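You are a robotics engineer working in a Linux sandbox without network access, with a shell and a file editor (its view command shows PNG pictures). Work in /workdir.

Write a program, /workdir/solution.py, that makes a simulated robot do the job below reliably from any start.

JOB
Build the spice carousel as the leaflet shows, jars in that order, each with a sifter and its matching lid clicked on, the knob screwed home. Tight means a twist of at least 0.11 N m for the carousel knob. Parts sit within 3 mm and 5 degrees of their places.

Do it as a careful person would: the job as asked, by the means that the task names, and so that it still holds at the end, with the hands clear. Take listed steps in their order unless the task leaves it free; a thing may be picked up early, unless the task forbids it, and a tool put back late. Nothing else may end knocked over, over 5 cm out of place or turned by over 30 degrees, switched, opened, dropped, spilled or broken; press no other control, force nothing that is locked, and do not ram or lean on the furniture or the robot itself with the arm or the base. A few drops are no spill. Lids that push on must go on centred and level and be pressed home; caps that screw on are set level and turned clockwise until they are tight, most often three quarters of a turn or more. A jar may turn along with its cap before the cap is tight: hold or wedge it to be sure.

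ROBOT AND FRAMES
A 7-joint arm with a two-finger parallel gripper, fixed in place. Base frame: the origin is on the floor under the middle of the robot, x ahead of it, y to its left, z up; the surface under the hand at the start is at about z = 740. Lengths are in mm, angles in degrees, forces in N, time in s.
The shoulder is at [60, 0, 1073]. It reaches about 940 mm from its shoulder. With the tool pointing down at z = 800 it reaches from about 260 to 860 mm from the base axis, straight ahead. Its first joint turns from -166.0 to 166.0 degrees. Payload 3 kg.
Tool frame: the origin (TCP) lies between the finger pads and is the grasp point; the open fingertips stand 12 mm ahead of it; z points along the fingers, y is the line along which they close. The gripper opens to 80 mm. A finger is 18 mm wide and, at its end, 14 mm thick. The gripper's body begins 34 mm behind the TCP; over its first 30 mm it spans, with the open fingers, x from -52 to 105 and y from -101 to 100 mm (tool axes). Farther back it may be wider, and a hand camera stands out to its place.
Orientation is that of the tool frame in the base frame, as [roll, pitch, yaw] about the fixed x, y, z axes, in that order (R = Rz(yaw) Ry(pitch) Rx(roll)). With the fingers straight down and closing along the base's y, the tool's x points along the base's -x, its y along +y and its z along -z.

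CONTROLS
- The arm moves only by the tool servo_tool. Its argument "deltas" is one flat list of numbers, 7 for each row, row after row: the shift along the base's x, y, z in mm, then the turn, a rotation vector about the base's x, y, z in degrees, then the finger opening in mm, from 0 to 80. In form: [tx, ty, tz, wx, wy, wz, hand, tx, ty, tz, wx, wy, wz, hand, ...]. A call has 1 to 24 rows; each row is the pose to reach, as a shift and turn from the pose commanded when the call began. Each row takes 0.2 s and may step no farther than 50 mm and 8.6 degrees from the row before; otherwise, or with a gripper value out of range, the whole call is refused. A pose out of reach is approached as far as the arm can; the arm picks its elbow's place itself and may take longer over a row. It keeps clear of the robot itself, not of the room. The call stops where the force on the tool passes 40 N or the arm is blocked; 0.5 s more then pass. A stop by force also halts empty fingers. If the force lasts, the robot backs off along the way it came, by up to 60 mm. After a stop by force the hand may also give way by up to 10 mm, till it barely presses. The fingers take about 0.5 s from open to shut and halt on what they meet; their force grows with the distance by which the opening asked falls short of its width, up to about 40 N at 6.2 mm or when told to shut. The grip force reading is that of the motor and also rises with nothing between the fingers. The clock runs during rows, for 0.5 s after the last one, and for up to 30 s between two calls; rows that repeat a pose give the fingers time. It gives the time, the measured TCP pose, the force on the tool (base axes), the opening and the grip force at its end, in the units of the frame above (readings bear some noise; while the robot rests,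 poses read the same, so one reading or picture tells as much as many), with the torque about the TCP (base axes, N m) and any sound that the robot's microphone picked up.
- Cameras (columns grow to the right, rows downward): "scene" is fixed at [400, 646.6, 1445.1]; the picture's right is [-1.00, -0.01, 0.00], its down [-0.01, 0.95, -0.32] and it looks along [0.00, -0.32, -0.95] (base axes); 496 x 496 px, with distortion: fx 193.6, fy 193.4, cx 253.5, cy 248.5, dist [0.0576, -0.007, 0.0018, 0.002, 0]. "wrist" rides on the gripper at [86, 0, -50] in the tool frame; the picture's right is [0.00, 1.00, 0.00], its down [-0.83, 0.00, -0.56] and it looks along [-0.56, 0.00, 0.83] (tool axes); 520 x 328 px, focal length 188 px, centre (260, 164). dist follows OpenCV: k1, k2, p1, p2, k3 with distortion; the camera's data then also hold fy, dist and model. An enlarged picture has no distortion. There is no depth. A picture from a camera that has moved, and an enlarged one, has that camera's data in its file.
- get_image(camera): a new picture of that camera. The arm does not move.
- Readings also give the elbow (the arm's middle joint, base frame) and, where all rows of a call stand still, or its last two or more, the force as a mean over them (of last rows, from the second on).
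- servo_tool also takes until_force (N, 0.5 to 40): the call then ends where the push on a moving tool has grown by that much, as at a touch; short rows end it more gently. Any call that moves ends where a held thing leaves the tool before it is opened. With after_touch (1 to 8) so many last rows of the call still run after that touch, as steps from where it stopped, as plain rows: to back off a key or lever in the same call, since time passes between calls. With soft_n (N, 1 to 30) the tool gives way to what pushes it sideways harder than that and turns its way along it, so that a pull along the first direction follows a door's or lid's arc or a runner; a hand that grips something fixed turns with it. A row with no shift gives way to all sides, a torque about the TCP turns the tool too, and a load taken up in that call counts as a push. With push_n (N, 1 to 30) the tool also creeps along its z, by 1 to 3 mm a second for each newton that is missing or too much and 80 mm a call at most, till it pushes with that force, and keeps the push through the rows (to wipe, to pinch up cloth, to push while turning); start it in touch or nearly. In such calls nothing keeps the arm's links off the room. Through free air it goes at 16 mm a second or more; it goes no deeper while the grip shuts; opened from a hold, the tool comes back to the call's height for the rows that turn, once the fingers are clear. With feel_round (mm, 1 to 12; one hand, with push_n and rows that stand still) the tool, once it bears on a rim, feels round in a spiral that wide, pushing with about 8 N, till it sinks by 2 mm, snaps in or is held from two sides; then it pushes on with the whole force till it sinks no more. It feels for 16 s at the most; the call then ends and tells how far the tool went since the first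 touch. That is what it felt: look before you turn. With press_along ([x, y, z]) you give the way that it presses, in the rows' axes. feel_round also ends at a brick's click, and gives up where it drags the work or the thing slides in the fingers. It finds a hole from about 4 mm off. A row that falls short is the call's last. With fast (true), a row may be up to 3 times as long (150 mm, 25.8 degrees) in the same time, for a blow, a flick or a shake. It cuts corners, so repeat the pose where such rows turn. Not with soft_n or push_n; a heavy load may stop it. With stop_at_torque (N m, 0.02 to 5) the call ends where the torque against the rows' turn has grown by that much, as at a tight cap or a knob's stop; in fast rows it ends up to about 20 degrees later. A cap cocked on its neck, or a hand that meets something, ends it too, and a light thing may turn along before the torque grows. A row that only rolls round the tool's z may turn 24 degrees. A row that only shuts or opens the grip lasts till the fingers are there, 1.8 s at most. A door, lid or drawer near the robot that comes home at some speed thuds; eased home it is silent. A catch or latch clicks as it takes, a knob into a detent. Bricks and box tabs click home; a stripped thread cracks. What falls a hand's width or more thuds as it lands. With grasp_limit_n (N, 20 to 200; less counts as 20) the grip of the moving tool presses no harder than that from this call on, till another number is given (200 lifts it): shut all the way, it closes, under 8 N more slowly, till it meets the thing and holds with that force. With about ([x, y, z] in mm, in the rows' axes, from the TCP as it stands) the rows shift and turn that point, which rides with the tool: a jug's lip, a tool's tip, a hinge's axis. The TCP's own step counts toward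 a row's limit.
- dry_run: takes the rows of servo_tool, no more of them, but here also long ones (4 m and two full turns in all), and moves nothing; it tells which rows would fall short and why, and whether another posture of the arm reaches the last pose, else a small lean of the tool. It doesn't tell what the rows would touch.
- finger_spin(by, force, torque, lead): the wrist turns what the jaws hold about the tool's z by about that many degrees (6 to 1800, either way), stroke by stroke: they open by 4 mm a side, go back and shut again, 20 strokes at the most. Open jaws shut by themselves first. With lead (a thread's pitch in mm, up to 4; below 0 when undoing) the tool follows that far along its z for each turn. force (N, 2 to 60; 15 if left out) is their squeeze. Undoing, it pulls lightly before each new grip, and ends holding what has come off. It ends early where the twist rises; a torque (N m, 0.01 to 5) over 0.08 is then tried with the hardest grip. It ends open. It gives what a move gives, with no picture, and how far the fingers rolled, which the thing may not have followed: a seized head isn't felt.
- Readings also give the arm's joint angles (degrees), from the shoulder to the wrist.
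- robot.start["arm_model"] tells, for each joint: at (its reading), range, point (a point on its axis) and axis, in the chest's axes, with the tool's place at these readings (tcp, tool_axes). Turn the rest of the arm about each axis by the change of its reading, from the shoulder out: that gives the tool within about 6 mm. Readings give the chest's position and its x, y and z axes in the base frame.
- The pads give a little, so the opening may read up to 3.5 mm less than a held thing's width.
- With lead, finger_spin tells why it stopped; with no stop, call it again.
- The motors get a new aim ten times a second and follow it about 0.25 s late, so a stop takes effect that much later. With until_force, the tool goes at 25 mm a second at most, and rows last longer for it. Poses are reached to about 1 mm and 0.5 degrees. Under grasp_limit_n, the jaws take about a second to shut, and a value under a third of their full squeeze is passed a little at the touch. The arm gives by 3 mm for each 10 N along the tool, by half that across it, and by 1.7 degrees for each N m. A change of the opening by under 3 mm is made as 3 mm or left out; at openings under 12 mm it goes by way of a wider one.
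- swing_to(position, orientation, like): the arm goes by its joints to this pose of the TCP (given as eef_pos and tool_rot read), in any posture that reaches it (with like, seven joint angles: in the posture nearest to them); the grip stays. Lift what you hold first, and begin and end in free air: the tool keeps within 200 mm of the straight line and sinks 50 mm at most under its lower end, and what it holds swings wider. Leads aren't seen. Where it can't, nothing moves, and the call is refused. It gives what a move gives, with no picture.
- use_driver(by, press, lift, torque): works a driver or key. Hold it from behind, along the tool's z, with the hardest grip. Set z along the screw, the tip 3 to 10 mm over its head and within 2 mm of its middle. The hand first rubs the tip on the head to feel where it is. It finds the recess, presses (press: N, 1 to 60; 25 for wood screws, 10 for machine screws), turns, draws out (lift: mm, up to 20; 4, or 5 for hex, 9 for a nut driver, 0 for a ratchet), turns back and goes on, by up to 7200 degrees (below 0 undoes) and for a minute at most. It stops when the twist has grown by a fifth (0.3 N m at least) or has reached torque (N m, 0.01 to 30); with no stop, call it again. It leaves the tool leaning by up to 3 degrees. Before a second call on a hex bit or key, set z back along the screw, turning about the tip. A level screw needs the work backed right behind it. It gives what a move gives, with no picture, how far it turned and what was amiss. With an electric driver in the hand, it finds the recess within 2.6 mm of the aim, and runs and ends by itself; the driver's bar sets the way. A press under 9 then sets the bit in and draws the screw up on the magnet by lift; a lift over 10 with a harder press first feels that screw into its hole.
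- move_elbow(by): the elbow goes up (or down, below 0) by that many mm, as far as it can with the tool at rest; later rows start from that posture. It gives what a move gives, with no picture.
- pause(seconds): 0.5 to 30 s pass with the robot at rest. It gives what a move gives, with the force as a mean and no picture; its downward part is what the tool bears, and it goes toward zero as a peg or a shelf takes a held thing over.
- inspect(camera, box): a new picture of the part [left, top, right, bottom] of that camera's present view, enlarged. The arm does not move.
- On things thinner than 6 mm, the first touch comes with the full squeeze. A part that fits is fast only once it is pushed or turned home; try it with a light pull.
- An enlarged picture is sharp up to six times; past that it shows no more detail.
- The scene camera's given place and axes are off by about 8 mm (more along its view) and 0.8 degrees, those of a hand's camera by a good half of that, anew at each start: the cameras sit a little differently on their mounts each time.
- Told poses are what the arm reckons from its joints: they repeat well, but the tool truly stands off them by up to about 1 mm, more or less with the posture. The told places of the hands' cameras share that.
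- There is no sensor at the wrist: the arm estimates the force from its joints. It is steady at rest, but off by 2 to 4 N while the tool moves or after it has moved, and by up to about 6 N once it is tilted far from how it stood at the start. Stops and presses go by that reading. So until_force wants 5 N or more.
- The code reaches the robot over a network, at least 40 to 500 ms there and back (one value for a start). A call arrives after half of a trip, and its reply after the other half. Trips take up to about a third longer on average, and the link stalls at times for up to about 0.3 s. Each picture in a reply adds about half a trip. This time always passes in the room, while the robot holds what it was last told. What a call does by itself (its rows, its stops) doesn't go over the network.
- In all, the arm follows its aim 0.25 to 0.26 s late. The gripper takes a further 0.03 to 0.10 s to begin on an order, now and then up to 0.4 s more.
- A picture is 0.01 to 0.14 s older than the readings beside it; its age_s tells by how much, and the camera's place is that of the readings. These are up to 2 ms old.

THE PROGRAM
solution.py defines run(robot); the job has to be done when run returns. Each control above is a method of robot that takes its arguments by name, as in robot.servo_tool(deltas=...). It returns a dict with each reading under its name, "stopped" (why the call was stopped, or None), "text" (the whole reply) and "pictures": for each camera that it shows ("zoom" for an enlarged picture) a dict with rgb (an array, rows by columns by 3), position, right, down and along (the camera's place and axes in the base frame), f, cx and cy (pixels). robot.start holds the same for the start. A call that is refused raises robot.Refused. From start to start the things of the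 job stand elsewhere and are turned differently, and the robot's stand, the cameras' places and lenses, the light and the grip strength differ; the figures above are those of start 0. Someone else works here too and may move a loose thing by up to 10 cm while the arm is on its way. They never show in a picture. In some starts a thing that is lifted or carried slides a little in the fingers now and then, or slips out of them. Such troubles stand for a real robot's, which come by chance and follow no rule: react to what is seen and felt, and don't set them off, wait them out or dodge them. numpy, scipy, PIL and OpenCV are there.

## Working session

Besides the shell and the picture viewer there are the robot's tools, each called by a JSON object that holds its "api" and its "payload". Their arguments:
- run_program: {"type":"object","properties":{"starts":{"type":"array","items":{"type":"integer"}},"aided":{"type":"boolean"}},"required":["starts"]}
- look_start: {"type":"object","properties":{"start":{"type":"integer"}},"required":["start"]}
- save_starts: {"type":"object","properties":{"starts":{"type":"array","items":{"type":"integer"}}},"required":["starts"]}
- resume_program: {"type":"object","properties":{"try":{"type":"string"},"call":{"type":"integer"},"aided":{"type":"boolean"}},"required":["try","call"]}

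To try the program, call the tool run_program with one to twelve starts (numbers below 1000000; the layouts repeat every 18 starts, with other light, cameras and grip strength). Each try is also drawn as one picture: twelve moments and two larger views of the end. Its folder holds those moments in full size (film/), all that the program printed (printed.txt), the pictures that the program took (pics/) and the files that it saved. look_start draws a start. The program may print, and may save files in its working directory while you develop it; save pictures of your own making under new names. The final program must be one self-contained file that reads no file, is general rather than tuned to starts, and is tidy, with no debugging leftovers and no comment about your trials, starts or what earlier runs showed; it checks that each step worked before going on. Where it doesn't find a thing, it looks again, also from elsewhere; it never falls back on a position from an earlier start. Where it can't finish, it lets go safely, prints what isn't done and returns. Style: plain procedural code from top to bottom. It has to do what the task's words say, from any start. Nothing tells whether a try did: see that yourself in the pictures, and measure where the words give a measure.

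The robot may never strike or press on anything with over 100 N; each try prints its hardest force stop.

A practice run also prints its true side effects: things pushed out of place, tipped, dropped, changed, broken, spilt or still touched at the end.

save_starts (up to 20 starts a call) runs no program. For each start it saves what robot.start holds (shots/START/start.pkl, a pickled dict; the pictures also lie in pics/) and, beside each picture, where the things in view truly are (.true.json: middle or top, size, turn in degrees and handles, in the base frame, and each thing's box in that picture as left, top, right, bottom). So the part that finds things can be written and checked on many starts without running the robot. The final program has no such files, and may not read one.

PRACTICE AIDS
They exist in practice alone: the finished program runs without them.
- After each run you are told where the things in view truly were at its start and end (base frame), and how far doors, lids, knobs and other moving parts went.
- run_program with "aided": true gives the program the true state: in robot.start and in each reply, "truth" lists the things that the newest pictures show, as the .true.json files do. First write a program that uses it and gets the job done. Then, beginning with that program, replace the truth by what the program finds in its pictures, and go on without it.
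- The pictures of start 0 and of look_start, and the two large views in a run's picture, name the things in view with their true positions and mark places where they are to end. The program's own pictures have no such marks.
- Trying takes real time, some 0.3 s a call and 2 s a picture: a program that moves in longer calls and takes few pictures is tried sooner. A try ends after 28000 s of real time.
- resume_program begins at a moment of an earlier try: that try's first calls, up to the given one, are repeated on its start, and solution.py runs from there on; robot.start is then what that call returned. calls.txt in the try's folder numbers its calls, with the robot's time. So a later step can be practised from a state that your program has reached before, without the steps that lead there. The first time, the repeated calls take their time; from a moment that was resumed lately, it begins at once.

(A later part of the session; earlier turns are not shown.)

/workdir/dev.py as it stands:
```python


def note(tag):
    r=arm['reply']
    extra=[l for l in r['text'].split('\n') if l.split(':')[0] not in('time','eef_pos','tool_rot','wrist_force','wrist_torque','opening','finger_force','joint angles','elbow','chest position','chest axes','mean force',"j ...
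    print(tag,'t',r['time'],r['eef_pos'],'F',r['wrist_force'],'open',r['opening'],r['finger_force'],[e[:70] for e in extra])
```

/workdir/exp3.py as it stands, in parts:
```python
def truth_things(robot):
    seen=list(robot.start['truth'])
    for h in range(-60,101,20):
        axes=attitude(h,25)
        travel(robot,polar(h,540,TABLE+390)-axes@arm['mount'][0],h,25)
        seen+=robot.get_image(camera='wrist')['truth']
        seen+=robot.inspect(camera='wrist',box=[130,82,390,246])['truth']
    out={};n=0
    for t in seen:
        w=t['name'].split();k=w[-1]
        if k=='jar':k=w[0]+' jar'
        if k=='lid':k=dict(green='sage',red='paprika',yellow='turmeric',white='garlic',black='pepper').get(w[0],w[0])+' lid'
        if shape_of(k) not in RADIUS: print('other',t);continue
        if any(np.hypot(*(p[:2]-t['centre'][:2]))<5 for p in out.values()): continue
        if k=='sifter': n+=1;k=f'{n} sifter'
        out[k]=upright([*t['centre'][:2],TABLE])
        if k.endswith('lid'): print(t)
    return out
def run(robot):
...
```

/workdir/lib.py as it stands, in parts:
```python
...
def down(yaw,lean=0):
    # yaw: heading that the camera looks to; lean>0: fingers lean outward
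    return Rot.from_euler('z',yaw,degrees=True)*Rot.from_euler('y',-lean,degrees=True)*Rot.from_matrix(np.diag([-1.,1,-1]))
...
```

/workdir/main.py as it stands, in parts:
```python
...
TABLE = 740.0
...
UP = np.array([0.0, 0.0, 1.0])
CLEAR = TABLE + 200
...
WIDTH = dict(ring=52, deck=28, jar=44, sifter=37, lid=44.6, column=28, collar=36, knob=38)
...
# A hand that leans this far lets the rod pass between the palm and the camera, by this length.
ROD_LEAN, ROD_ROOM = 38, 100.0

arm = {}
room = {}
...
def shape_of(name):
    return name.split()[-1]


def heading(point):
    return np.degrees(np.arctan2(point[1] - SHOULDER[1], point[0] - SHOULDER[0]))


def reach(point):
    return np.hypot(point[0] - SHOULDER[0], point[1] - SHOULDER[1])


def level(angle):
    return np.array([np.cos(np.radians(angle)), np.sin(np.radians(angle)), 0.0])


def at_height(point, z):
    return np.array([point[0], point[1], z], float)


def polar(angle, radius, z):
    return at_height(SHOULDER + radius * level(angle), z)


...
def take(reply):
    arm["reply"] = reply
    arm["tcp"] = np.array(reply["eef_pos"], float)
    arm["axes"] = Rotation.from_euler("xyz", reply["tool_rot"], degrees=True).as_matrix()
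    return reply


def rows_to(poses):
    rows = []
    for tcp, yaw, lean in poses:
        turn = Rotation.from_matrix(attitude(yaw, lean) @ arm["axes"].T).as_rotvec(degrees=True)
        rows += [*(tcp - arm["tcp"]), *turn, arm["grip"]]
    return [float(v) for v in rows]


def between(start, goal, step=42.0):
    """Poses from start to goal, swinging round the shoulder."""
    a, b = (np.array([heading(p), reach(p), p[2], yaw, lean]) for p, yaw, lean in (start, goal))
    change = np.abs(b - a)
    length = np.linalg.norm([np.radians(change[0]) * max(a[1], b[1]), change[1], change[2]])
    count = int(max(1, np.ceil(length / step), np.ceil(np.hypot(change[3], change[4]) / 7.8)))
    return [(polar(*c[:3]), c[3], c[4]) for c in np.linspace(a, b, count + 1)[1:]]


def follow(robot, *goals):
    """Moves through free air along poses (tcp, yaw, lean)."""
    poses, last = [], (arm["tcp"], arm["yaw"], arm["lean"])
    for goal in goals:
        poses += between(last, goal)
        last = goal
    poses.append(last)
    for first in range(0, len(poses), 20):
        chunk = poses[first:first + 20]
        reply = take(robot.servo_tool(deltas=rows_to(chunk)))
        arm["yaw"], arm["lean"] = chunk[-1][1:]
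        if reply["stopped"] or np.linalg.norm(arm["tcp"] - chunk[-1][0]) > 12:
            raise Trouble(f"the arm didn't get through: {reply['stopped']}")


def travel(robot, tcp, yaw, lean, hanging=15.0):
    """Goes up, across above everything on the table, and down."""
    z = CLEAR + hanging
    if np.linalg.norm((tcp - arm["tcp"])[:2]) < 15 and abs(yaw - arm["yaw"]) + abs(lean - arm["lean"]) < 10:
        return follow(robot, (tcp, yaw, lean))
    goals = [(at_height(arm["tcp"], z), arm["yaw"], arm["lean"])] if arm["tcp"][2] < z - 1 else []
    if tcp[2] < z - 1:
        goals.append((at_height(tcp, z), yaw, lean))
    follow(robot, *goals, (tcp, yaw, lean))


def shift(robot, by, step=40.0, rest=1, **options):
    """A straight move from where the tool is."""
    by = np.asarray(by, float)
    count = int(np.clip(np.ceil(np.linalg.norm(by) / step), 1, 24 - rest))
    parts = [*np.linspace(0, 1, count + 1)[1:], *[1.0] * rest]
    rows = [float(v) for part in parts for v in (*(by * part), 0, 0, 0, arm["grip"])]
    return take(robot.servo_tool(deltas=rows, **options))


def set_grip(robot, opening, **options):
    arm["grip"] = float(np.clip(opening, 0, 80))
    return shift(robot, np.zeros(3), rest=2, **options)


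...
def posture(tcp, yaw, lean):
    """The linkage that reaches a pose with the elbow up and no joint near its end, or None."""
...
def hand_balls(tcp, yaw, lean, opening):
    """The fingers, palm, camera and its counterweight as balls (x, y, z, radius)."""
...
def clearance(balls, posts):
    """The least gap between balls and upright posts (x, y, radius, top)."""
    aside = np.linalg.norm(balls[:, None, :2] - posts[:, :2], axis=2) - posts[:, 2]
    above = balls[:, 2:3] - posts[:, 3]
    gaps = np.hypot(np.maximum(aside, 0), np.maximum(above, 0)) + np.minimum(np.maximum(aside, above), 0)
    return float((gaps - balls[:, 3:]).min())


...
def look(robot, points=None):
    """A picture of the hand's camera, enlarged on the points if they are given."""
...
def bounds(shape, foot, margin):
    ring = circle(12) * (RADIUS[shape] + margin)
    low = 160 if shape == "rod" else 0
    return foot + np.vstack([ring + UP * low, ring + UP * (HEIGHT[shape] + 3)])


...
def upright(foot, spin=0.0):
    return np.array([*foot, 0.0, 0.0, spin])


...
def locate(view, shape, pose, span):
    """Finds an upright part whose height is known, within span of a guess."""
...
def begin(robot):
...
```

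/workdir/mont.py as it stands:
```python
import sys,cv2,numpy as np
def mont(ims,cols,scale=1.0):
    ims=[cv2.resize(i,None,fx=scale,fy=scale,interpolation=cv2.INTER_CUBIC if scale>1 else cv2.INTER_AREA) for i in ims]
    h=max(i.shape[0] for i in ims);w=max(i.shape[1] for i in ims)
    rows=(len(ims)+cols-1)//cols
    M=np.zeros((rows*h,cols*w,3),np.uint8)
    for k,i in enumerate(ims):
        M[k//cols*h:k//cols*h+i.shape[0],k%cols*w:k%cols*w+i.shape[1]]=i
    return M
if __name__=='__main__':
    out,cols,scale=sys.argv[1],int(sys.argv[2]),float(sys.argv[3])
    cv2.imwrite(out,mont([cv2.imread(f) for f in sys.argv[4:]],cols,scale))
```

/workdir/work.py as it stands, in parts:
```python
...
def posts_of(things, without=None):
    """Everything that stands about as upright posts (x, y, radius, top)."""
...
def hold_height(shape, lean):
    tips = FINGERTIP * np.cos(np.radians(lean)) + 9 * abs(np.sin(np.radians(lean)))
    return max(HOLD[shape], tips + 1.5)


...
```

View /workdir/start0/pics/000_scene.png

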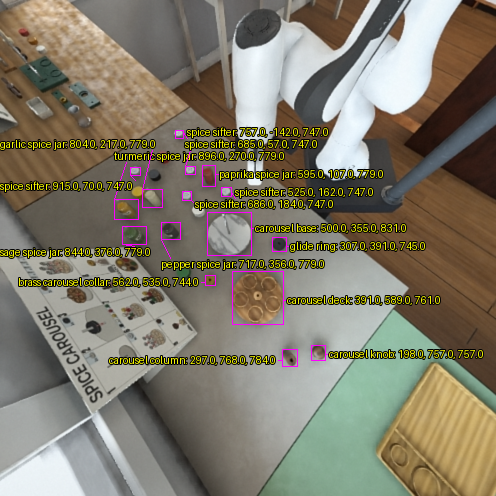

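```bash
cd /workdir && cat > exp2.py <<'E'

def run(robot):
    take(robot.start);note('start')
    def raw(tag,rows,**k):
        take(robot.servo_tool(deltas=[float(v) for r in rows for v in r],**k))
        if tag: note(tag)
    raw('shut',[[0,0,0,0,0,0,0]]*1,grasp_limit_n=40)
    raw('wait',[[0,0,0,0,0,0,0]]*1)
    raw('open',[[0,0,0,0,0,0,58]]*1)
    raw('shut',[[0,0,0,0,0,0,0]]*1,grasp_limit_n=25)
    raw('open',[[0,0,0,0,0,0,58]]*1)
    raw('shut',[[0,0,0,0,0,0,0]]*1,grasp_limit_n=199)
    raw('open',[[0,0,0,0,0,0,58]]*1)
E
cat main.py work.py dev.py exp2.py > solution.py
```

```text
(no output)
```

{"api": "resume_program", "payload": {"try": "011_start1", "call": 118}}

```text
start 1: the program ran to its end; ended at 231 s after 7 calls; force stops 0; side effects: spice jar turmeric is still touched; picture: runs/018_start1/film.png
truly, at the start (base frame, mm): carousel base middle [641.0, -21.0, 831.0], turned -87.0 degrees; glide ring middle [696.0, 147.0, 745.0], turned 165.0 degrees; carousel deck middle [529.0, 218.0, 761.0], turned -18.0 degrees; carousel column middle [796.0, 86.0, 784.0], turned 112.0 degrees; brass carousel collar middle [550.0, 453.0, 744.0], turned -1.0 degrees; sage spice jar middle [630.0, -309.0, 779.0], turned 13.0 degrees; spice sifter middle [709.0, -309.0, 747.0], turned -7.0 degrees; paprika spice jar middle [739.0, -582.0, 779.0], turned 133.0 degrees; spice sifter middle [785.0, -58.0, 747.0], turned 18.0 degrees; turmeric spice jar middle [764.0, -233.0, 779.0], turned 7.0 degrees; spice sifter middle [575.0, -395.0, 747.0], turned 51.0 degrees; garlic spice jar middle [681.0, -235.0, 779.0], turned 121.0 degrees; spice sifter middle [393.0, -56.0, 747.0], turned -99.0 degrees; pepper spice jar middle [787.0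, -151.0, 779.0], turned -134.0 degrees; spice sifter middle [467.0, -422.0, 747.0], turned -107.0 degrees; carousel knob middle [791.0, 248.0, 757.0], turned 156.0 degrees
truly, at the end (base frame, mm): carousel base middle [641.0, -21.0, 831.0], turned -87.0 degrees; carousel deck middle [642.0, -21.0, 789.0], turned -14.0 degrees; carousel column middle [796.0, 86.0, 784.0], turned 112.0 degrees; brass carousel collar middle [550.0, 453.0, 744.0], turned -1.0 degrees; sage spice jar middle [690.0, -53.0, 815.0], turned -98.0 degrees; spice sifter middle [709.0, -309.0, 747.0], turned -7.0 degrees; paprika spice jar middle [687.0, 16.0, 815.0], turned 69.0 degrees; spice sifter middle [785.0, -58.0, 747.0], turned 18.0 degrees; turmeric spice jar middle [764.0, -232.0, 779.0], turned 7.0 degrees; spice sifter middle [575.0, -395.0, 747.0], turned 51.0 degrees; garlic spice jar middle [681.0, -235.0, 779.0], turned 121.0 degrees; spice sifter middle [393.0, -56.0, 747.0], turned -99.0 degrees; pepper spice jar middle [787.0, -151.0, 779.0], turned -134.0 degrees; spice sifter middle [467.0, -422.0, 747.0], turned -107.0 degrees; carousel knob middle [791.0, 248.0, 757.0], turned 156.0 degrees; green spice lid middle [396.0, -173.0, 751.0], turned 171.0 degrees
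start t 208.5 [764.7, -232.3, 798.9] F [2.7, -0.7, 0.1] open 57.7 0.0 []
shut t 210.2 [764.7, -232.3, 799.1] F [2.8, -0.9, 0.1] open 43.4 32.0 []
wait t 211.2 [764.7, -232.3, 799.1] F [2.7, -0.9, 0.1] open 43.4 32.3 []
open t 216.9 [764.7, -232.3, 799.1] F [2.6, -0.8, 0.0] open 43.4 0.2 []
shut t 218.1 [764.7, -232.3, 799.1] F [2.6, -0.9, 0.1] open 43.4 25.7 []
open t 223.9 [764.7, -232.3, 799.1] F [2.6, -0.9, 0.1] open 43.4 0.1 []
shut t 225.4 [764.7, -232.4, 799.1] F [2.6, -0.8, 0.1] open 43.4 31.8 []
open t 231.2 [764.7, -232.3, 799.1] F [2.6, -0.9, 0.2] open 43.4 0.1 []
```

```bash
cd /workdir && cat > exp2.py <<'E'

def run(robot):
    take(robot.start);home=arm['tcp'].copy()
    def raw(rows,**k):
        return take(robot.servo_tool(deltas=[float(v) for r in rows for v in r],**k))
    turned=0
    for d,turn,shut in VARIANTS:
        raw([[*(home+d-arm['tcp']),0,0,turn-turned,58]]*2) if np.any(d) or turn!=turned or shut<0 else None
        turned=turn
        a=raw([[0,0,0,0,0,0,abs(shut)]]*3)['opening']
        b=raw([[0,0,0,0,0,0,58]])['opening']
        print(d,turn,shut,(arm['tcp']-home).round(1),a,b)
        if b<50:return
E
cat > mk2.sh <<'E'
#!/bin/bash
(cat main.py work.py dev.py exp2.py; echo "VARIANTS=$1") > solution.py
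E
chmod +x mk2.sh; ./mk2.sh "[((0,0,-3),0,0),((0,0,0),0,-0.01),((0,0,0),0,-0.01)]"
```

```text
(no output)
```

{"api": "resume_program", "payload": {"try": "011_start1", "call": 118}}

```text
start 1: the program ran to its end; ended at 220 s after 9 calls; force stops 0; side effects: spice jar turmeric is still touched; picture: runs/019_start1/film.png
truly, at the start (base frame, mm): carousel base middle [641.0, -21.0, 831.0], turned -87.0 degrees; glide ring middle [696.0, 147.0, 745.0], turned 165.0 degrees; carousel deck middle [529.0, 218.0, 761.0], turned -18.0 degrees; carousel column middle [796.0, 86.0, 784.0], turned 112.0 degrees; brass carousel collar middle [550.0, 453.0, 744.0], turned -1.0 degrees; sage spice jar middle [630.0, -309.0, 779.0], turned 13.0 degrees; spice sifter middle [709.0, -309.0, 747.0], turned -7.0 degrees; paprika spice jar middle [739.0, -582.0, 779.0], turned 133.0 degrees; spice sifter middle [785.0, -58.0, 747.0], turned 18.0 degrees; turmeric spice jar middle [764.0, -233.0, 779.0], turned 7.0 degrees; spice sifter middle [575.0, -395.0, 747.0], turned 51.0 degrees; garlic spice jar middle [681.0, -235.0, 779.0], turned 121.0 degrees; spice sifter middle [393.0, -56.0, 747.0], turned -99.0 degrees; pepper spice jar middle [787.0, -151.0, 779.0], turned -134.0 degrees; spice sifter middle [467.0, -422.0, 747.0], turned -107.0 degrees; carousel knob middle [791.0, 248.0, 757.0], turned 156.0 degrees
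truly, at the end (base frame, mm): carousel base middle [641.0, -21.0, 831.0], turned -87.0 degrees; carousel deck middle [642.0, -21.0, 789.0], turned -14.0 degrees; carousel column middle [796.0, 86.0, 784.0], turned 112.0 degrees; brass carousel collar middle [550.0, 453.0, 744.0], turned -1.0 degrees; sage spice jar middle [690.0, -53.0, 815.0], turned -98.0 degrees; spice sifter middle [709.0, -309.0, 747.0], turned -7.0 degrees; paprika spice jar middle [687.0, 16.0, 815.0], turned 69.0 degrees; spice sifter middle [785.0, -58.0, 747.0], turned 18.0 degrees; turmeric spice jar middle [769.0, -238.0, 779.0], turned 6.0 degrees; spice sifter middle [575.0, -395.0, 747.0], turned 51.0 degrees; garlic spice jar middle [681.0, -235.0, 779.0], turned 121.0 degrees; spice sifter middle [393.0, -56.0, 747.0], turned -99.0 degrees; pepper spice jar middle [787.0, -151.0, 779.0], turned -134.0 degrees; spice sifter middle [467.0, -422.0, 747.0], turned -107.0 degrees; carousel knob middle [791.0, 248.0, 757.0], turned 156.0 degrees; green spice lid middle [396.0, -173.0, 751.0], turned 171.0 degrees
(0, 0, -3) 0 0 [ 0.   0.  -2.8] 43.7 57.7
(0, 0, 0) 0 -0.01 [-0.2 -0.1 -0.6] 43.7 57.7
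(0, 0, 0) 0 -0.01 [ 0.2 -0.1  0.1] 43.7 57.7
```

```bash
cd /workdir && ./mk2.sh "[((0,0,0),0,36),((0,0,0),0,0),((0,0,0),0,0)]"
```

```text
(no output)
```

{"api": "resume_program", "payload": {"try": "011_start1", "call": 118}}

```text
start 1: the program ran to its end; ended at 216 s after 2 calls; force stops 0; side effects: spice jar turmeric is still touched; picture: runs/020_start1/film.png
truly, at the start (base frame, mm): carousel base middle [641.0, -21.0, 831.0], turned -87.0 degrees; glide ring middle [696.0, 147.0, 745.0], turned 165.0 degrees; carousel deck middle [529.0, 218.0, 761.0], turned -18.0 degrees; carousel column middle [796.0, 86.0, 784.0], turned 112.0 degrees; brass carousel collar middle [550.0, 453.0, 744.0], turned -1.0 degrees; sage spice jar middle [630.0, -309.0, 779.0], turned 13.0 degrees; spice sifter middle [709.0, -309.0, 747.0], turned -7.0 degrees; paprika spice jar middle [739.0, -582.0, 779.0], turned 133.0 degrees; spice sifter middle [785.0, -58.0, 747.0], turned 18.0 degrees; turmeric spice jar middle [764.0, -233.0, 779.0], turned 7.0 degrees; spice sifter middle [575.0, -395.0, 747.0], turned 51.0 degrees; garlic spice jar middle [681.0, -235.0, 779.0], turned 121.0 degrees; spice sifter middle [393.0, -56.0, 747.0], turned -99.0 degrees; pepper spice jar middle [787.0, -151.0, 779.0], turned -134.0 degrees; spice sifter middle [467.0, -422.0, 747.0], turned -107.0 degrees; carousel knob middle [791.0, 248.0, 757.0], turned 156.0 degrees
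truly, at the end (base frame, mm): carousel base middle [641.0, -21.0, 831.0], turned -87.0 degrees; carousel deck middle [642.0, -21.0, 789.0], turned -14.0 degrees; carousel column middle [796.0, 86.0, 784.0], turned 112.0 degrees; brass carousel collar middle [550.0, 453.0, 744.0], turned -1.0 degrees; sage spice jar middle [690.0, -53.0, 815.0], turned -98.0 degrees; spice sifter middle [709.0, -309.0, 747.0], turned -7.0 degrees; paprika spice jar middle [687.0, 16.0, 815.0], turned 69.0 degrees; spice sifter middle [785.0, -58.0, 747.0], turned 18.0 degrees; turmeric spice jar middle [764.0, -232.0, 779.0], turned 7.0 degrees; spice sifter middle [575.0, -395.0, 747.0], turned 51.0 degrees; garlic spice jar middle [681.0, -235.0, 779.0], turned 121.0 degrees; spice sifter middle [393.0, -56.0, 747.0], turned -99.0 degrees; pepper spice jar middle [787.0, -151.0, 779.0], turned -134.0 degrees; spice sifter middle [467.0, -422.0, 747.0], turned -107.0 degrees; carousel knob middle [791.0, 248.0, 757.0], turned 156.0 degrees; green spice lid middle [396.0, -173.0, 751.0], turned 171.0 degrees
(0, 0, 0) 0 36 [0.  0.  0.2] 43.4 43.4
```

```bash
cd /workdir
cat > exp2.py <<'E'

def run(robot):
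    take(robot.start);home=arm['tcp'].copy()
    def raw(rows,**k):
        return take(robot.servo_tool(deltas=[float(v) for r in rows for v in r],**k))
    def jar():
        t=[t for t in robot.inspect(camera='wrist',box=[200,100,320,220])['truth'] if 'turmeric' in t['name']][0]
        return np.array(t['centre'][:2]),t
    rng=np.random.default_rng(3)
    turned=0;p,t=jar();print(t)
    for tag,seq,n in VARIANTS:
        out=[]
        for k in range(n):
            turn=rng.uniform(-.7,.7)
            raw([[*(np.r_[p,home[2]]+rng.uniform(-.7,.7,3)-arm['tcp']),0,0,turn-turned,58]]*2)
            turned=turn
            r=raw([[0,0,0,0,0,0,s] for s in seq]);a=r['opening'],r['finger_force']
            b=raw([[0,0,0,0,0,0,58]])['opening']
            q,t=jar();moved=np.linalg.norm(q-p);p=q
            out.append((a,round(moved)))
            if b<50 or moved>4:
                print(tag,out,'STUCK',b,t)
                raw([[0,0,0,0,0,0,80]]);print(jar())
                raw([[0,0,10,0,0,0,80],[0,0,20,0,0,0,80]]);note('up');print(jar())
                return
        print(tag,out,t)
E
./mk2.sh "[('staged',[47.5,47.5,43.5,43.5,43.5,36,36],14),('plain',[0],14)]"
```

```text
(no output)
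```

{"api": "resume_program", "payload": {"try": "011_start1", "call": 118, "aided": true}}

```text
start 1: the program ran to its end; ended at 222 s after 9 calls; force stops 0; side effects: spice jar turmeric is still touched; picture: runs/021_start1/film.png
truly, at the start (base frame, mm): carousel base middle [641.0, -21.0, 831.0], turned -87.0 degrees; glide ring middle [696.0, 147.0, 745.0], turned 165.0 degrees; carousel deck middle [529.0, 218.0, 761.0], turned -18.0 degrees; carousel column middle [796.0, 86.0, 784.0], turned 112.0 degrees; brass carousel collar middle [550.0, 453.0, 744.0], turned -1.0 degrees; sage spice jar middle [630.0, -309.0, 779.0], turned 13.0 degrees; spice sifter middle [709.0, -309.0, 747.0], turned -7.0 degrees; paprika spice jar middle [739.0, -582.0, 779.0], turned 133.0 degrees; spice sifter middle [785.0, -58.0, 747.0], turned 18.0 degrees; turmeric spice jar middle [764.0, -233.0, 779.0], turned 7.0 degrees; spice sifter middle [575.0, -395.0, 747.0], turned 51.0 degrees; garlic spice jar middle [681.0, -235.0, 779.0], turned 121.0 degrees; spice sifter middle [393.0, -56.0, 747.0], turned -99.0 degrees; pepper spice jar middle [787.0, -151.0, 779.0], turned -134.0 degrees; spice sifter middle [467.0, -422.0, 747.0], turned -107.0 degrees; carousel knob middle [791.0, 248.0, 757.0], turned 156.0 degrees
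truly, at the end (base frame, mm): carousel base middle [641.0, -21.0, 831.0], turned -87.0 degrees; carousel deck middle [642.0, -21.0, 789.0], turned -14.0 degrees; brass carousel collar middle [550.0, 453.0, 744.0], turned -1.0 degrees; sage spice jar middle [690.0, -53.0, 815.0], turned -98.0 degrees; spice sifter middle [709.0, -309.0, 747.0], turned -7.0 degrees; paprika spice jar middle [687.0, 16.0, 815.0], turned 69.0 degrees; turmeric spice jar middle [752.0, -218.0, 798.0], turned 7.0 degrees; spice sifter middle [575.0, -395.0, 747.0], turned 51.0 degrees; garlic spice jar middle [681.0, -235.0, 779.0], turned 121.0 degrees; spice sifter middle [393.0, -56.0, 747.0], turned -99.0 degrees; pepper spice jar middle [787.0, -151.0, 779.0], turned -134.0 degrees; spice sifter middle [467.0, -422.0, 747.0], turned -107.0 degrees; carousel knob middle [791.0, 248.0, 757.0], turned 156.0 degrees; green spice lid middle [396.0, -173.0, 751.0], turned 171.0 degrees; red spice lid middle [522.0, -562.0, 751.0], turned 29.0 degrees; yellow spice lid middle [441.0, 30.0, 751.0], turned -62.0 degrees
{'name': 'turmeric spice jar', 'centre': [764.0, -233.0, 779.0], 'size': [44.0, 44.0, 78.0], 'yaw': 7.0, 'tilt': 0, 'foot_top_z': [740.0, 818.0]}
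staged [((43.7, 31.8), 7)] STUCK 57.7 {'name': 'turmeric spice jar', 'centre': [760.0, -227.0, 779.0], 'size': [44.0, 44.0, 78.0], 'yaw': 7.0, 'tilt': 0, 'foot_top_z': [740.0, 818.0]}
(array([ 752., -219.]), {'name': 'turmeric spice jar', 'centre': [752.0, -219.0, 779.0], 'size': [44.0, 44.0, 78.0], 'yaw': 7.0, 'tilt': 1, 'foot_top_z': [740.0, 819.0]})
up t 221.6 [763.4, -232.4, 818.0] F [1.9, -0.7, -0.8] open 79.7 0.2 []
(array([ 752., -218.]), {'name': 'turmeric spice jar', 'centre': [752.0, -218.0, 798.0], 'size': [44.0, 44.0, 78.0], 'yaw': 7.0, 'tilt': 1, 'foot_top_z': [758.0, 837.0]})
```

```bash
cd /workdir && cat > exp2.py <<'E'

def run(robot):
    take(robot.start);home=arm['tcp'].copy()
    def raw(rows,**k):
        return take(robot.servo_tool(deltas=[float(v) for r in rows for v in r],**k))
    def jar():
        t=[t for t in robot.inspect(camera='wrist',box=[200,100,320,220])['truth'] if 'turmeric' in t['name']][0]
        return np.array(t['centre'][:2]),t
    if PADS:
        raw([[0,0,40,0,0,0,80],[0,0,80,0,0,0,80],[0,0,80,0,0,0,80]])
        robot.get_image(camera='wrist')
        robot.inspect(camera='wrist',box=[130,200,217,310])
        robot.inspect(camera='wrist',box=[303,200,390,310])
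        raw([[0,0,-40,0,0,0,58],[0,0,-60,0,0,0,58],[0,0,-70,0,0,0,58],[0,0,-80,0,0,0,58]])
    turned=0;p,t=jar()
    for turn,dx,dz,seq in VARIANTS:
        d=np.r_[p,home[2]+dz]+level(41.7+turn)*dx-arm['tcp']
        n=int(abs(turn-turned)//8)+1
        raw([[*d,0,0,(turn-turned)*min(1,(j+1)/n),58] for j in range(n+1)])
        turned=turn
        r=raw([[0,0,0,0,0,0,s] for s in seq]);a=r['opening'],r['finger_force']
        b=raw([[0,0,0,0,0,0,58]])['opening']
        q,t=jar();moved=np.linalg.norm(q-p);p=q
        print((turn,dx,dz),a[0],round(moved),t['yaw'],end=' | ')
        if b<50 or moved>4:
            print('STUCK',b);return
E
cat > mk2.sh <<'E'
#!/bin/bash
(cat main.py work.py dev.py exp2.py; echo "VARIANTS=$1"; echo "PADS=${2:-0}") > solution.py
E
./mk2.sh "[(t,0,0,[0]) for t in np.arange(3,50,1.5).tolist()]" 1
```

```text
(no output)
```

{"api": "resume_program", "payload": {"try": "011_start1", "call": 118, "aided": true}}

```text
start 1: the program ran to its end; ended at 257 s after 46 calls; force stops 0; side effects: spice jar turmeric is still touched; picture: runs/022_start1/film.png
truly, at the start (base frame, mm): carousel base middle [641.0, -21.0, 831.0], turned -87.0 degrees; glide ring middle [696.0, 147.0, 745.0], turned 165.0 degrees; carousel deck middle [529.0, 218.0, 761.0], turned -18.0 degrees; carousel column middle [796.0, 86.0, 784.0], turned 112.0 degrees; brass carousel collar middle [550.0, 453.0, 744.0], turned -1.0 degrees; sage spice jar middle [630.0, -309.0, 779.0], turned 13.0 degrees; spice sifter middle [709.0, -309.0, 747.0], turned -7.0 degrees; paprika spice jar middle [739.0, -582.0, 779.0], turned 133.0 degrees; spice sifter middle [785.0, -58.0, 747.0], turned 18.0 degrees; turmeric spice jar middle [764.0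, -233.0, 779.0], turned 7.0 degrees; spice sifter middle [575.0, -395.0, 747.0], turned 51.0 degrees; garlic spice jar middle [681.0, -235.0, 779.0], turned 121.0 degrees; spice sifter middle [393.0, -56.0, 747.0], turned -99.0 degrees; pepper spice jar middle [787.0, -151.0, 779.0], turned -134.0 degrees; spice sifter middle [467.0, -422.0, 747.0], turned -107.0 degrees; carousel knob middle [791.0, 248.0, 757.0], turned 156.0 degrees
truly, at the end (base frame, mm): carousel base middle [641.0, -21.0, 831.0], turned -87.0 degrees; carousel deck middle [642.0, -21.0, 789.0], turned -14.0 degrees; carousel column middle [796.0, 86.0, 784.0], turned 112.0 degrees; sage spice jar middle [690.0, -53.0, 815.0], turned -98.0 degrees; spice sifter middle [709.0, -309.0, 747.0], turned -7.0 degrees; paprika spice jar middle [687.0, 16.0, 815.0], turned 69.0 degrees; spice sifter middle [785.0, -58.0, 747.0], turned 18.0 degrees; turmeric spice jar middle [770.0, -236.0, 779.0], turned 7.0 degrees; spice sifter middle [575.0, -395.0, 747.0], turned 51.0 degrees; garlic spice jar middle [681.0, -235.0, 779.0], turned 121.0 degrees; spice sifter middle [393.0, -56.0, 747.0], turned -99.0 degrees; pepper spice jar middle [787.0, -151.0, 779.0], turned -134.0 degrees; spice sifter middle [467.0, -422.0, 747.0], turned -107.0 degrees; carousel knob middle [791.0, 248.0, 757.0], turned 156.0 degrees; green spice lid middle [396.0, -173.0, 751.0], turned 171.0 degrees; red spice lid middle [522.0, -562.0, 751.0], turned 29.0 degrees
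(3.0, 0, 0) 43.7 0 7.0 | (4.5, 0, 0) 43.4 0 7.0 | (6.0, 0, 0) 43.4 0 7.0 | (7.5, 0, 0) 43.4 0 7.0 | (9.0, 0, 0) 43.4 1 7.0 | (10.5, 0, 0) 43.4 0 7.0 | (12.0, 0, 0) 43.4 0 7.0 | (13.5, 0, 0) 43.4 0 7.0 | (15.0, 0, 0) 43.4 0 7.0 | (16.5, 0, 0) 43.1 7 7.0 | STUCK 58.3
```

```bash
cd /workdir && ls runs/022_start1/pics | head -8 && python3 mont.py v/a.png 3 1 $(ls runs/022_start1/pics/*.png | head -3)
```

```text
149_wrist.json
149_wrist.png
150_zoom.json
150_zoom.png
151_zoom.json
151_zoom.png
153_zoom.json
153_zoom.png
```

View /workdir/v/a.png

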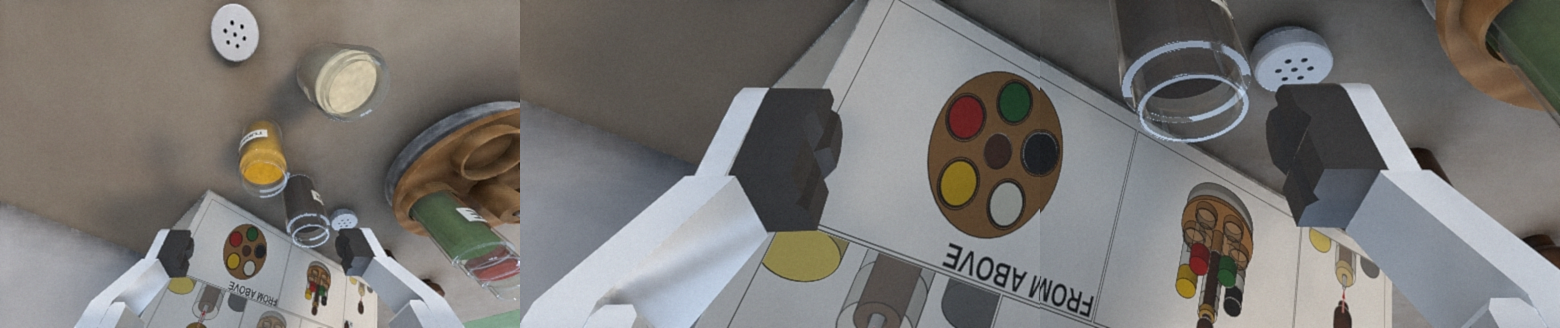

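```bash
cd /workdir
python3 - <<'E'
s=open('/workdir/exp3.py').read()
head=s[:s.index('def run(robot)')].replace("        seen+=robot.inspect(camera='wrist',box=[130,82,390,246])['truth']\n","").replace("        if k.endswith('lid'): print(t)\n","")
open('/workdir/truth.py','w').write(head)
E
cat > exp4.py <<'E'

def run(robot):
    begin(robot)
    things=truth_things(robot)
    room['leaflet']=[]
    print({k:round(reach(v)) for k,v in things.items()})
    def true(p):
        ts=robot.inspect(camera='wrist',box=[200,100,320,220])['truth']
        return min(ts,key=lambda t:np.hypot(*(p[:2]-t['centre'][:2])))
    for shape,lean,hold,width,sweep in VARIANTS:
        name=min([n for n in things if shape_of(n)==shape],key=lambda n:abs(reach(things[n])-640))
        p=things[name];hold=hold or hold_height(shape,lean);width=width or WIDTH[shape]
        g=p[:3]+UP*hold;op=width+12
        posts=posts_of(things,name)
        yaws=[heading(p)+t for t in range(-90,150,10)]
        def gap(y):
            if not all(posture(g,y+d,lean) and posture(g+UP*180,y+d,lean) for d in (0,sweep)): return -99
            return min(clearance(hand_balls(g,y+d,lean,op),posts) for d in (0,sweep/2,sweep))
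        yaw=max(yaws,key=gap)
        arm['grip']=op
        travel(robot,g+UP*30,yaw,lean);follow(robot,(g,yaw,lean))
        t0=true(p);ops=[]
        angles=np.arange(0,sweep,1.0)
        for k in range(0,len(angles),6):
            rows=[]
            for a in angles[k:k+6]:
                r=rows_to([(g,yaw+a,lean)])[:6]
                rows+=r+[op]+r+[op]+r+[0]+r+[op]
            take(robot.servo_tool(deltas=rows));arm['yaw']=yaw+a
            ops.append(arm['reply']['opening'])
        t1=true(p)
        set_grip(robot,0);w=arm['reply']['opening'];set_grip(robot,op)
        moved=np.linalg.norm(np.array(t1['centre'])-t0['centre'])
        print(name,lean,round(hold,1),'gap',round(gap(yaw)),'shut',w,ops,t0['centre'],t0['yaw'],'->',t1['centre'],t1['yaw'],t1['tilt'])
        if moved>4 or min(ops)<op-3: print('STUCK');return
        things[name]=upright([*t1['centre'][:2],TABLE])
        shift(robot,UP*60)
E
(cat main.py work.py dev.py truth.py exp4.py; echo "VARIANTS=[('jar',25,0,0,24),('lid',25,0,0,24),('column',25,0,0,30),('collar',25,0,0,30),('ring',38,0,0,24),('deck',38,0,0,30),('knob',0,0,0,30),('sifter',0,0,0,24),('jar',38,0,0,18),('jar',0,80.5,37,24),('collar',0,0,0,30),('column',0,0,0,30),('lid',0,0,0,24)]") > solution.py
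```

```text
(no output)
```

{"api": "run_program", "payload": {"starts": [1], "aided": true}}

```text
start 1: the program crashed; ended at 70 s after 30 calls; force stops 0; side effects: none; picture: runs/023_start1/film.png
truly, at the start (base frame, mm): carousel base middle [641.0, -21.0, 831.0], turned -87.0 degrees; glide ring middle [696.0, 147.0, 745.0], turned 165.0 degrees; carousel deck middle [529.0, 218.0, 761.0], turned -18.0 degrees; carousel column middle [796.0, 86.0, 784.0], turned 112.0 degrees; brass carousel collar middle [550.0, 453.0, 744.0], turned -1.0 degrees; sage spice jar middle [630.0, -309.0, 779.0], turned 13.0 degrees; spice sifter middle [709.0, -309.0, 747.0], turned -7.0 degrees; paprika spice jar middle [739.0, -582.0, 779.0], turned 133.0 degrees; spice sifter middle [785.0, -58.0, 747.0], turned 18.0 degrees; turmeric spice jar middle [764.0, -233.0, 779.0], turned 7.0 degrees; spice sifter middle [575.0, -395.0, 747.0], turned 51.0 degrees; garlic spice jar middle [681.0, -235.0, 779.0], turned 121.0 degrees; spice sifter middle [393.0, -56.0, 747.0], turned -99.0 degrees; pepper spice jar middle [787.0, -151.0, 779.0], turned -134.0 degrees; spice sifter middle [467.0, -422.0, 747.0], turned -107.0 degrees; carousel knob middle [791.0, 248.0, 757.0], turned 156.0 degrees
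truly, at the end (base frame, mm): carousel base middle [641.0, -21.0, 831.0], turned -87.0 degrees; glide ring middle [696.0, 147.0, 745.0], turned 165.0 degrees; carousel deck middle [529.0, 218.0, 761.0], turned -18.0 degrees; carousel column middle [796.0, 86.0, 784.0], turned 112.0 degrees; brass carousel collar middle [550.0, 453.0, 744.0], turned -1.0 degrees; sage spice jar middle [630.0, -307.0, 779.0], turned 15.0 degrees; spice sifter middle [709.0, -309.0, 747.0], turned -7.0 degrees; paprika spice jar middle [739.0, -582.0, 779.0], turned 133.0 degrees; turmeric spice jar middle [764.0, -233.0, 779.0], turned 7.0 degrees; spice sifter middle [575.0, -395.0, 747.0], turned 51.0 degrees; garlic spice jar middle [681.0, -235.0, 779.0], turned 121.0 degrees; spice sifter middle [393.0, -56.0, 747.0], turned -99.0 degrees; pepper spice jar middle [787.0, -151.0, 779.0], turned -134.0 degrees; spice sifter middle [467.0, -422.0, 747.0], turned -107.0 degrees; carousel knob middle [791.0, 248.0, 757.0], turned 156.0 degrees; green spice lid middle [396.0, -173.0, 751.0], turned 171.0 degrees
{'base': 581, 'ring': 653, 'deck': 517, 'column': 741, 'collar': 667, 'sage jar': 648, '1 sifter': 719, 'paprika jar': 894, '2 sifter': 727, 'turmeric jar': 742, '3 sifter': 649, 'garlic jar': 664, '4 sifter': 338, 'pepper jar': 743, '5 sifter': 586, 'knob': 772}
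sage jar 25 58 gap 36 shut 43.4 [55.5, 55.8, 55.8, 56.4] [630.0, -309.0, 779.0] 13.0 -> [630.0, -307.0, 779.0] 15.0 0
Traceback (most recent call last):
  File "solution.py", line 721, in run
    name=min([n for n in things if shape_of(n)==shape],key=lambda n:abs(reach(things[n])-640))
ValueError: min() iterable argument is empty
```

```bash
cd /workdir && python3 - <<'E'
s=open('/workdir/exp3.py').read()
head=s[:s.index('def run(robot)')].replace("        if k.endswith('lid'): print(t)\n","")
open('/workdir/truth.py','w').write(head)
E
(cat main.py work.py dev.py truth.py exp4.py; echo "VARIANTS=[('lid',25,0,0,24),('column',25,0,0,30),('collar',25,0,0,30),('ring',38,0,0,24),('deck',38,0,0,30),('knob',0,0,0,30),('sifter',0,0,0,24),('jar',38,0,0,18),('jar',0,80.5,37,24),('collar',0,0,0,30),('column',0,0,0,30),('lid',0,0,0,24)]") > solution.py
```

```text
(no output)
```

{"api": "run_program", "payload": {"starts": [1], "aided": true}}

```text
start 1: the program crashed; ended at 27 s after 27 calls; force stops 0; side effects: none; picture: runs/024_start1/film.png
truly, at the start (base frame, mm): carousel base middle [641.0, -21.0, 831.0], turned -87.0 degrees; glide ring middle [696.0, 147.0, 745.0], turned 165.0 degrees; carousel deck middle [529.0, 218.0, 761.0], turned -18.0 degrees; carousel column middle [796.0, 86.0, 784.0], turned 112.0 degrees; brass carousel collar middle [550.0, 453.0, 744.0], turned -1.0 degrees; sage spice jar middle [630.0, -309.0, 779.0], turned 13.0 degrees; spice sifter middle [709.0, -309.0, 747.0], turned -7.0 degrees; paprika spice jar middle [739.0, -582.0, 779.0], turned 133.0 degrees; spice sifter middle [785.0, -58.0, 747.0], turned 18.0 degrees; turmeric spice jar middle [764.0, -233.0, 779.0], turned 7.0 degrees; spice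 sifter middle [575.0, -395.0, 747.0], turned 51.0 degrees; garlic spice jar middle [681.0, -235.0, 779.0], turned 121.0 degrees; spice sifter middle [393.0, -56.0, 747.0], turned -99.0 degrees; pepper spice jar middle [787.0, -151.0, 779.0], turned -134.0 degrees; spice sifter middle [467.0, -422.0, 747.0], turned -107.0 degrees; carousel knob middle [791.0, 248.0, 757.0], turned 156.0 degrees
truly, at the end (base frame, mm): carousel base middle [641.0, -21.0, 831.0], turned -87.0 degrees; glide ring middle [696.0, 147.0, 745.0], turned 165.0 degrees; carousel deck middle [529.0, 218.0, 761.0], turned -18.0 degrees; carousel column middle [796.0, 86.0, 784.0], turned 112.0 degrees; brass carousel collar middle [550.0, 453.0, 744.0], turned -1.0 degrees; sage spice jar middle [630.0, -309.0, 779.0], turned 13.0 degrees; spice sifter middle [709.0, -309.0, 747.0], turned -7.0 degrees; paprika spice jar middle [739.0, -582.0, 779.0], turned 133.0 degrees; spice sifter middle [785.0, -58.0, 747.0], turned 18.0 degrees; turmeric spice jar middle [764.0, -233.0, 779.0], turned 7.0 degrees; spice sifter middle [575.0, -395.0, 747.0], turned 51.0 degrees; garlic spice jar middle [681.0, -235.0, 779.0], turned 121.0 degrees; spice sifter middle [393.0, -56.0, 747.0], turned -99.0 degrees; pepper spice jar middle [787.0, -151.0, 779.0], turned -134.0 degrees; spice sifter middle [467.0, -422.0, 747.0], turned -107.0 degrees; carousel knob middle [791.0, 248.0, 757.0], turned 156.0 degrees
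{'base': 581, 'ring': 653, 'deck': 517, 'column': 741, 'collar': 667, 'sage jar': 648, '1 sifter': 719, 'paprika jar': 894, '2 sifter': 727, 'turmeric jar': 742, '3 sifter': 649, 'garlic jar': 664, '4 sifter': 338, 'pepper jar': 743, '5 sifter': 586, 'knob': 772}
Traceback (most recent call last):
  File "solution.py", line 722, in run
    name=min([n for n in things if shape_of(n)==shape],key=lambda n:abs(reach(things[n])-640))
ValueError: min() iterable argument is empty
```

```bash
cd /workdir && python3 - <<'E'
s=open('/workdir/exp4.py').read()
s=s.replace("    room['leaflet']=[]\n","    room['leaflet']=[];things['sage lid']=upright([396,-173,TABLE]);things['turmeric lid']=upright([441,30,TABLE]);things['paprika lid']=upright([522,-562,TABLE])\n")
s=s.replace("    def true(p):\n","    def true(p):\n        if shape=='lid':\n            q,s=locate(look(robot,bounds('lid',p[:3],14)),'lid',p,12)\n            return dict(centre=q[:3].round(1),yaw=0,tilt=round(s,2))\n")
open('/workdir/exp4.py','w').write(s)
s=open('/workdir/truth.py').read().replace("        seen+=robot.inspect(camera='wrist',box=[130,82,390,246])['truth']\n","")
open('/workdir/truth.py','w').write(s)
E
(cat main.py work.py dev.py truth.py exp4.py; echo "VARIANTS=[('lid',25,0,0,24),('column',25,0,0,30),('collar',25,0,0,30),('ring',38,0,0,24),('deck',38,0,0,30),('knob',0,0,0,30),('sifter',0,0,0,24),('jar',38,0,0,18),('jar',0,80.5,37,24),('collar',0,0,0,30),('column',0,0,0,30),('lid',0,0,0,24)]") > solution.py
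```

```text
(no output)
```

{"api": "run_program", "payload": {"starts": [1], "aided": true}}

```text
start 1: the program crashed; ended at 76 s after 32 calls; force stops 0; side effects: none; picture: runs/025_start1/film.png
truly, at the start (base frame, mm): carousel base middle [641.0, -21.0, 831.0], turned -87.0 degrees; glide ring middle [696.0, 147.0, 745.0], turned 165.0 degrees; carousel deck middle [529.0, 218.0, 761.0], turned -18.0 degrees; carousel column middle [796.0, 86.0, 784.0], turned 112.0 degrees; brass carousel collar middle [550.0, 453.0, 744.0], turned -1.0 degrees; sage spice jar middle [630.0, -309.0, 779.0], turned 13.0 degrees; spice sifter middle [709.0, -309.0, 747.0], turned -7.0 degrees; paprika spice jar middle [739.0, -582.0, 779.0], turned 133.0 degrees; spice sifter middle [785.0, -58.0, 747.0], turned 18.0 degrees; turmeric spice jar middle [764.0, -233.0, 779.0], turned 7.0 degrees; spice sifter middle [575.0, -395.0, 747.0], turned 51.0 degrees; garlic spice jar middle [681.0, -235.0, 779.0], turned 121.0 degrees; spice sifter middle [393.0, -56.0, 747.0], turned -99.0 degrees; pepper spice jar middle [787.0, -151.0, 779.0], turned -134.0 degrees; spice sifter middle [467.0, -422.0, 747.0], turned -107.0 degrees; carousel knob middle [791.0, 248.0, 757.0], turned 156.0 degrees
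truly, at the end (base frame, mm): carousel base middle [641.0, -21.0, 831.0], turned -87.0 degrees; carousel deck middle [529.0, 218.0, 761.0], turned -18.0 degrees; carousel column middle [796.0, 86.0, 784.0], turned 112.0 degrees; brass carousel collar middle [550.0, 453.0, 744.0], turned -1.0 degrees; sage spice jar middle [630.0, -309.0, 779.0], turned 13.0 degrees; spice sifter middle [709.0, -309.0, 747.0], turned -7.0 degrees; paprika spice jar middle [739.0, -582.0, 779.0], turned 133.0 degrees; spice sifter middle [575.0, -395.0, 747.0], turned 51.0 degrees; garlic spice jar middle [681.0, -235.0, 779.0], turned 121.0 degrees; spice sifter middle [467.0, -422.0, 747.0], turned -107.0 degrees; carousel knob middle [791.0, 248.0, 757.0], turned 156.0 degrees; green spice lid middle [396.0, -173.0, 751.0], turned 171.0 degrees; red spice lid middle [521.0, -561.0, 751.0], turned 29.0 degrees; white spice lid middle [748.0, -478.0, 751.0], turned -146.0 degrees; black spice lid middle [557.0, -269.0, 751.0], turned -116.0 degrees
{'base': 581, 'ring': 653, 'deck': 517, 'column': 741, 'collar': 667, 'sage jar': 648, '1 sifter': 719, 'paprika jar': 894, '2 sifter': 727, 'turmeric jar': 742, '3 sifter': 649, 'garlic jar': 664, '4 sifter': 338, 'pepper jar': 743, '5 sifter': 586, 'knob': 772, 'sage lid': 378, 'turmeric lid': 382, 'paprika lid': 728}
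paprika lid 25 17 gap 83 shut 44.0 [57.0, 56.7, 56.7, 57.0] [ 523.5 -565.1  740. ] 0 -> [ 522.9 -562.7  740. ] 0 0.5
Traceback (most recent call last):
  File "solution.py", line 734, in run
    travel(robot,g+UP*30,yaw,lean);follow(robot,(g,yaw,lean))
    ~~~~~~^^^^^^^^^^^^^^^^^^^^^^^^
  File "solution.py", line 128, in travel
    follow(robot, *goals, (tcp, yaw, lean))
    ~~~~~~^^^^^^^^^^^^^^^^^^^^^^^^^^^^^^^^^
  File "solution.py", line 117, in follow
    raise Trouble(f"the arm didn't get through: {reply['stopped']}")
<run_path>.Trouble: the arm didn't get through: None
```

```bash
cd /workdir && cat > t1.py <<'E'
import pickle,time,json
exec(open('main.py').read())
class R: pass
r=R();r.start=pickle.load(open('shots/1/start.pkl','rb'));begin(r)
print('turn -105..195; (z,lean): (760,25) (860,25) (960,25) (1020,25) (960,38) (1020,38)')
for rr in (300,340,400,460,520,560,600,640,680,720,760,800,850,885):
    print(rr,*[''.join('#' if posture(polar(0,rr,z),y,l) else '.' for y in range(-105,196,15)) for z,l in((760,25),(860,25),(960,25),(1020,25),(960,38),(1020,38))])
t=time.time()
for k in range(100):posture(polar(0,600,900),k,25)
print((time.time()-t)/100)
E
python3 t1.py; tail -3 runs/025_start1/calls.txt
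```

```text
turn -105..195; (z,lean): (760,25) (860,25) (960,25) (1020,25) (960,38) (1020,38)
300 ##################... ..###########.....#.. ..###########........ .#############....... .#############....... .#############.......
340 ##################... ###############..##.. ###############...... ################..... ###############...... ###############......
400 ###################.. ###################.. ##################... ###################.. ###################.. #################....
460 ###################.. ####################. ####################. ####################. ####################. ####################.
520 ####################. ####################. ####################. ####################. ####################. ####################.
560 ####################. ####################. ####################. ####################. ####################. ####################.
600 ####################. ####################. ####################. ####################. ####################. ####################.
640 ####################. ####################. ####################. ####################. ####################. ####################.
680 ####################. ####################. ####################. ####################. #####.....##########. #####.....##########.
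720 #####.....##########. ######...###########. #####.....##########. ####.......#########. ####.......#########. ###.........########.
760 ###.........########. ###.........########. ###.........########. ###.........########. ##...........#######. ##...........#######.
800 #.............######. ##...........#######. #.............######. #.............######. #.............######. #.............######.
850 .................###. ................####. ................####. ................##### ...............#####. ...............#####.
885 ..................... ..................... ..................... ..................... .................###. .................###.
0.0007587313652038574
30 71.8 s servo_tool
31 73.3 s servo_tool
32 75.9 s servo_tool
```

```bash
cd /workdir && python3 - <<'E'
s=open('main.py').read()
a=s.index('def travel(');b=s.index('def shift(')
s=s[:a]+'''def travel(robot, tcp, yaw, lean, hanging=15.0):
    """Goes up, across above everything on the table, and down."""
    z = CLEAR + hanging
    if np.linalg.norm((tcp - arm["tcp"])[:2]) < 15 and abs(yaw - arm["yaw"]) + abs(lean - arm["lean"]) < 10:
        return follow(robot, (tcp, yaw, lean))
    first = at_height(arm["tcp"], max(z, arm["tcp"][2])), arm["yaw"], arm["lean"]
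    last = at_height(tcp, max(z, tcp[2])), yaw, lean
    goals = [first, last, (tcp, yaw, lean)]
    if not all(posture(*pose) for pose in between(first, last)):
        goals[1:1] = [(polar(heading(p), np.clip(reach(p), 480, 640), p[2]), *turn) for p, *turn in (first, last)]
    follow(robot, *goals)


'''+s[b:]
s=s.replace('''    for goal in goals:
        poses += between(last, goal)
        last = goal
''','''    for goal in goals:
        poses += between(last, goal)
        last = goal
''')
s=s.replace('''    count = int(max(1, np.ceil(length / step), np.ceil(np.hypot(change[3], change[4]) / 7.8)))
''','''    count = int(np.ceil(max(length / step, np.hypot(change[3], change[4]) / 7.8)))
''')
s=s.replace("ROD_LEAN, ROD_ROOM = 38, 100.0","ROD_LEAN, ROD_ROOM = 38, 88.0")
open('main.py','w').write(s)
E
(cat main.py work.py dev.py truth.py exp4.py; echo "VARIANTS=[('column',25,0,0,30),('collar',25,0,0,30),('ring',38,0,0,24),('deck',38,0,0,30),('knob',0,0,0,30),('sifter',0,0,0,24),('sifter',25,21.5,0,24),('jar',38,0,0,18),('lid',38,0,0,18),('jar',0,80.5,37,24),('collar',0,0,0,30),('column',0,0,0,30),('lid',0,0,0,24)]") > solution.py
```

```text
(no output)
```

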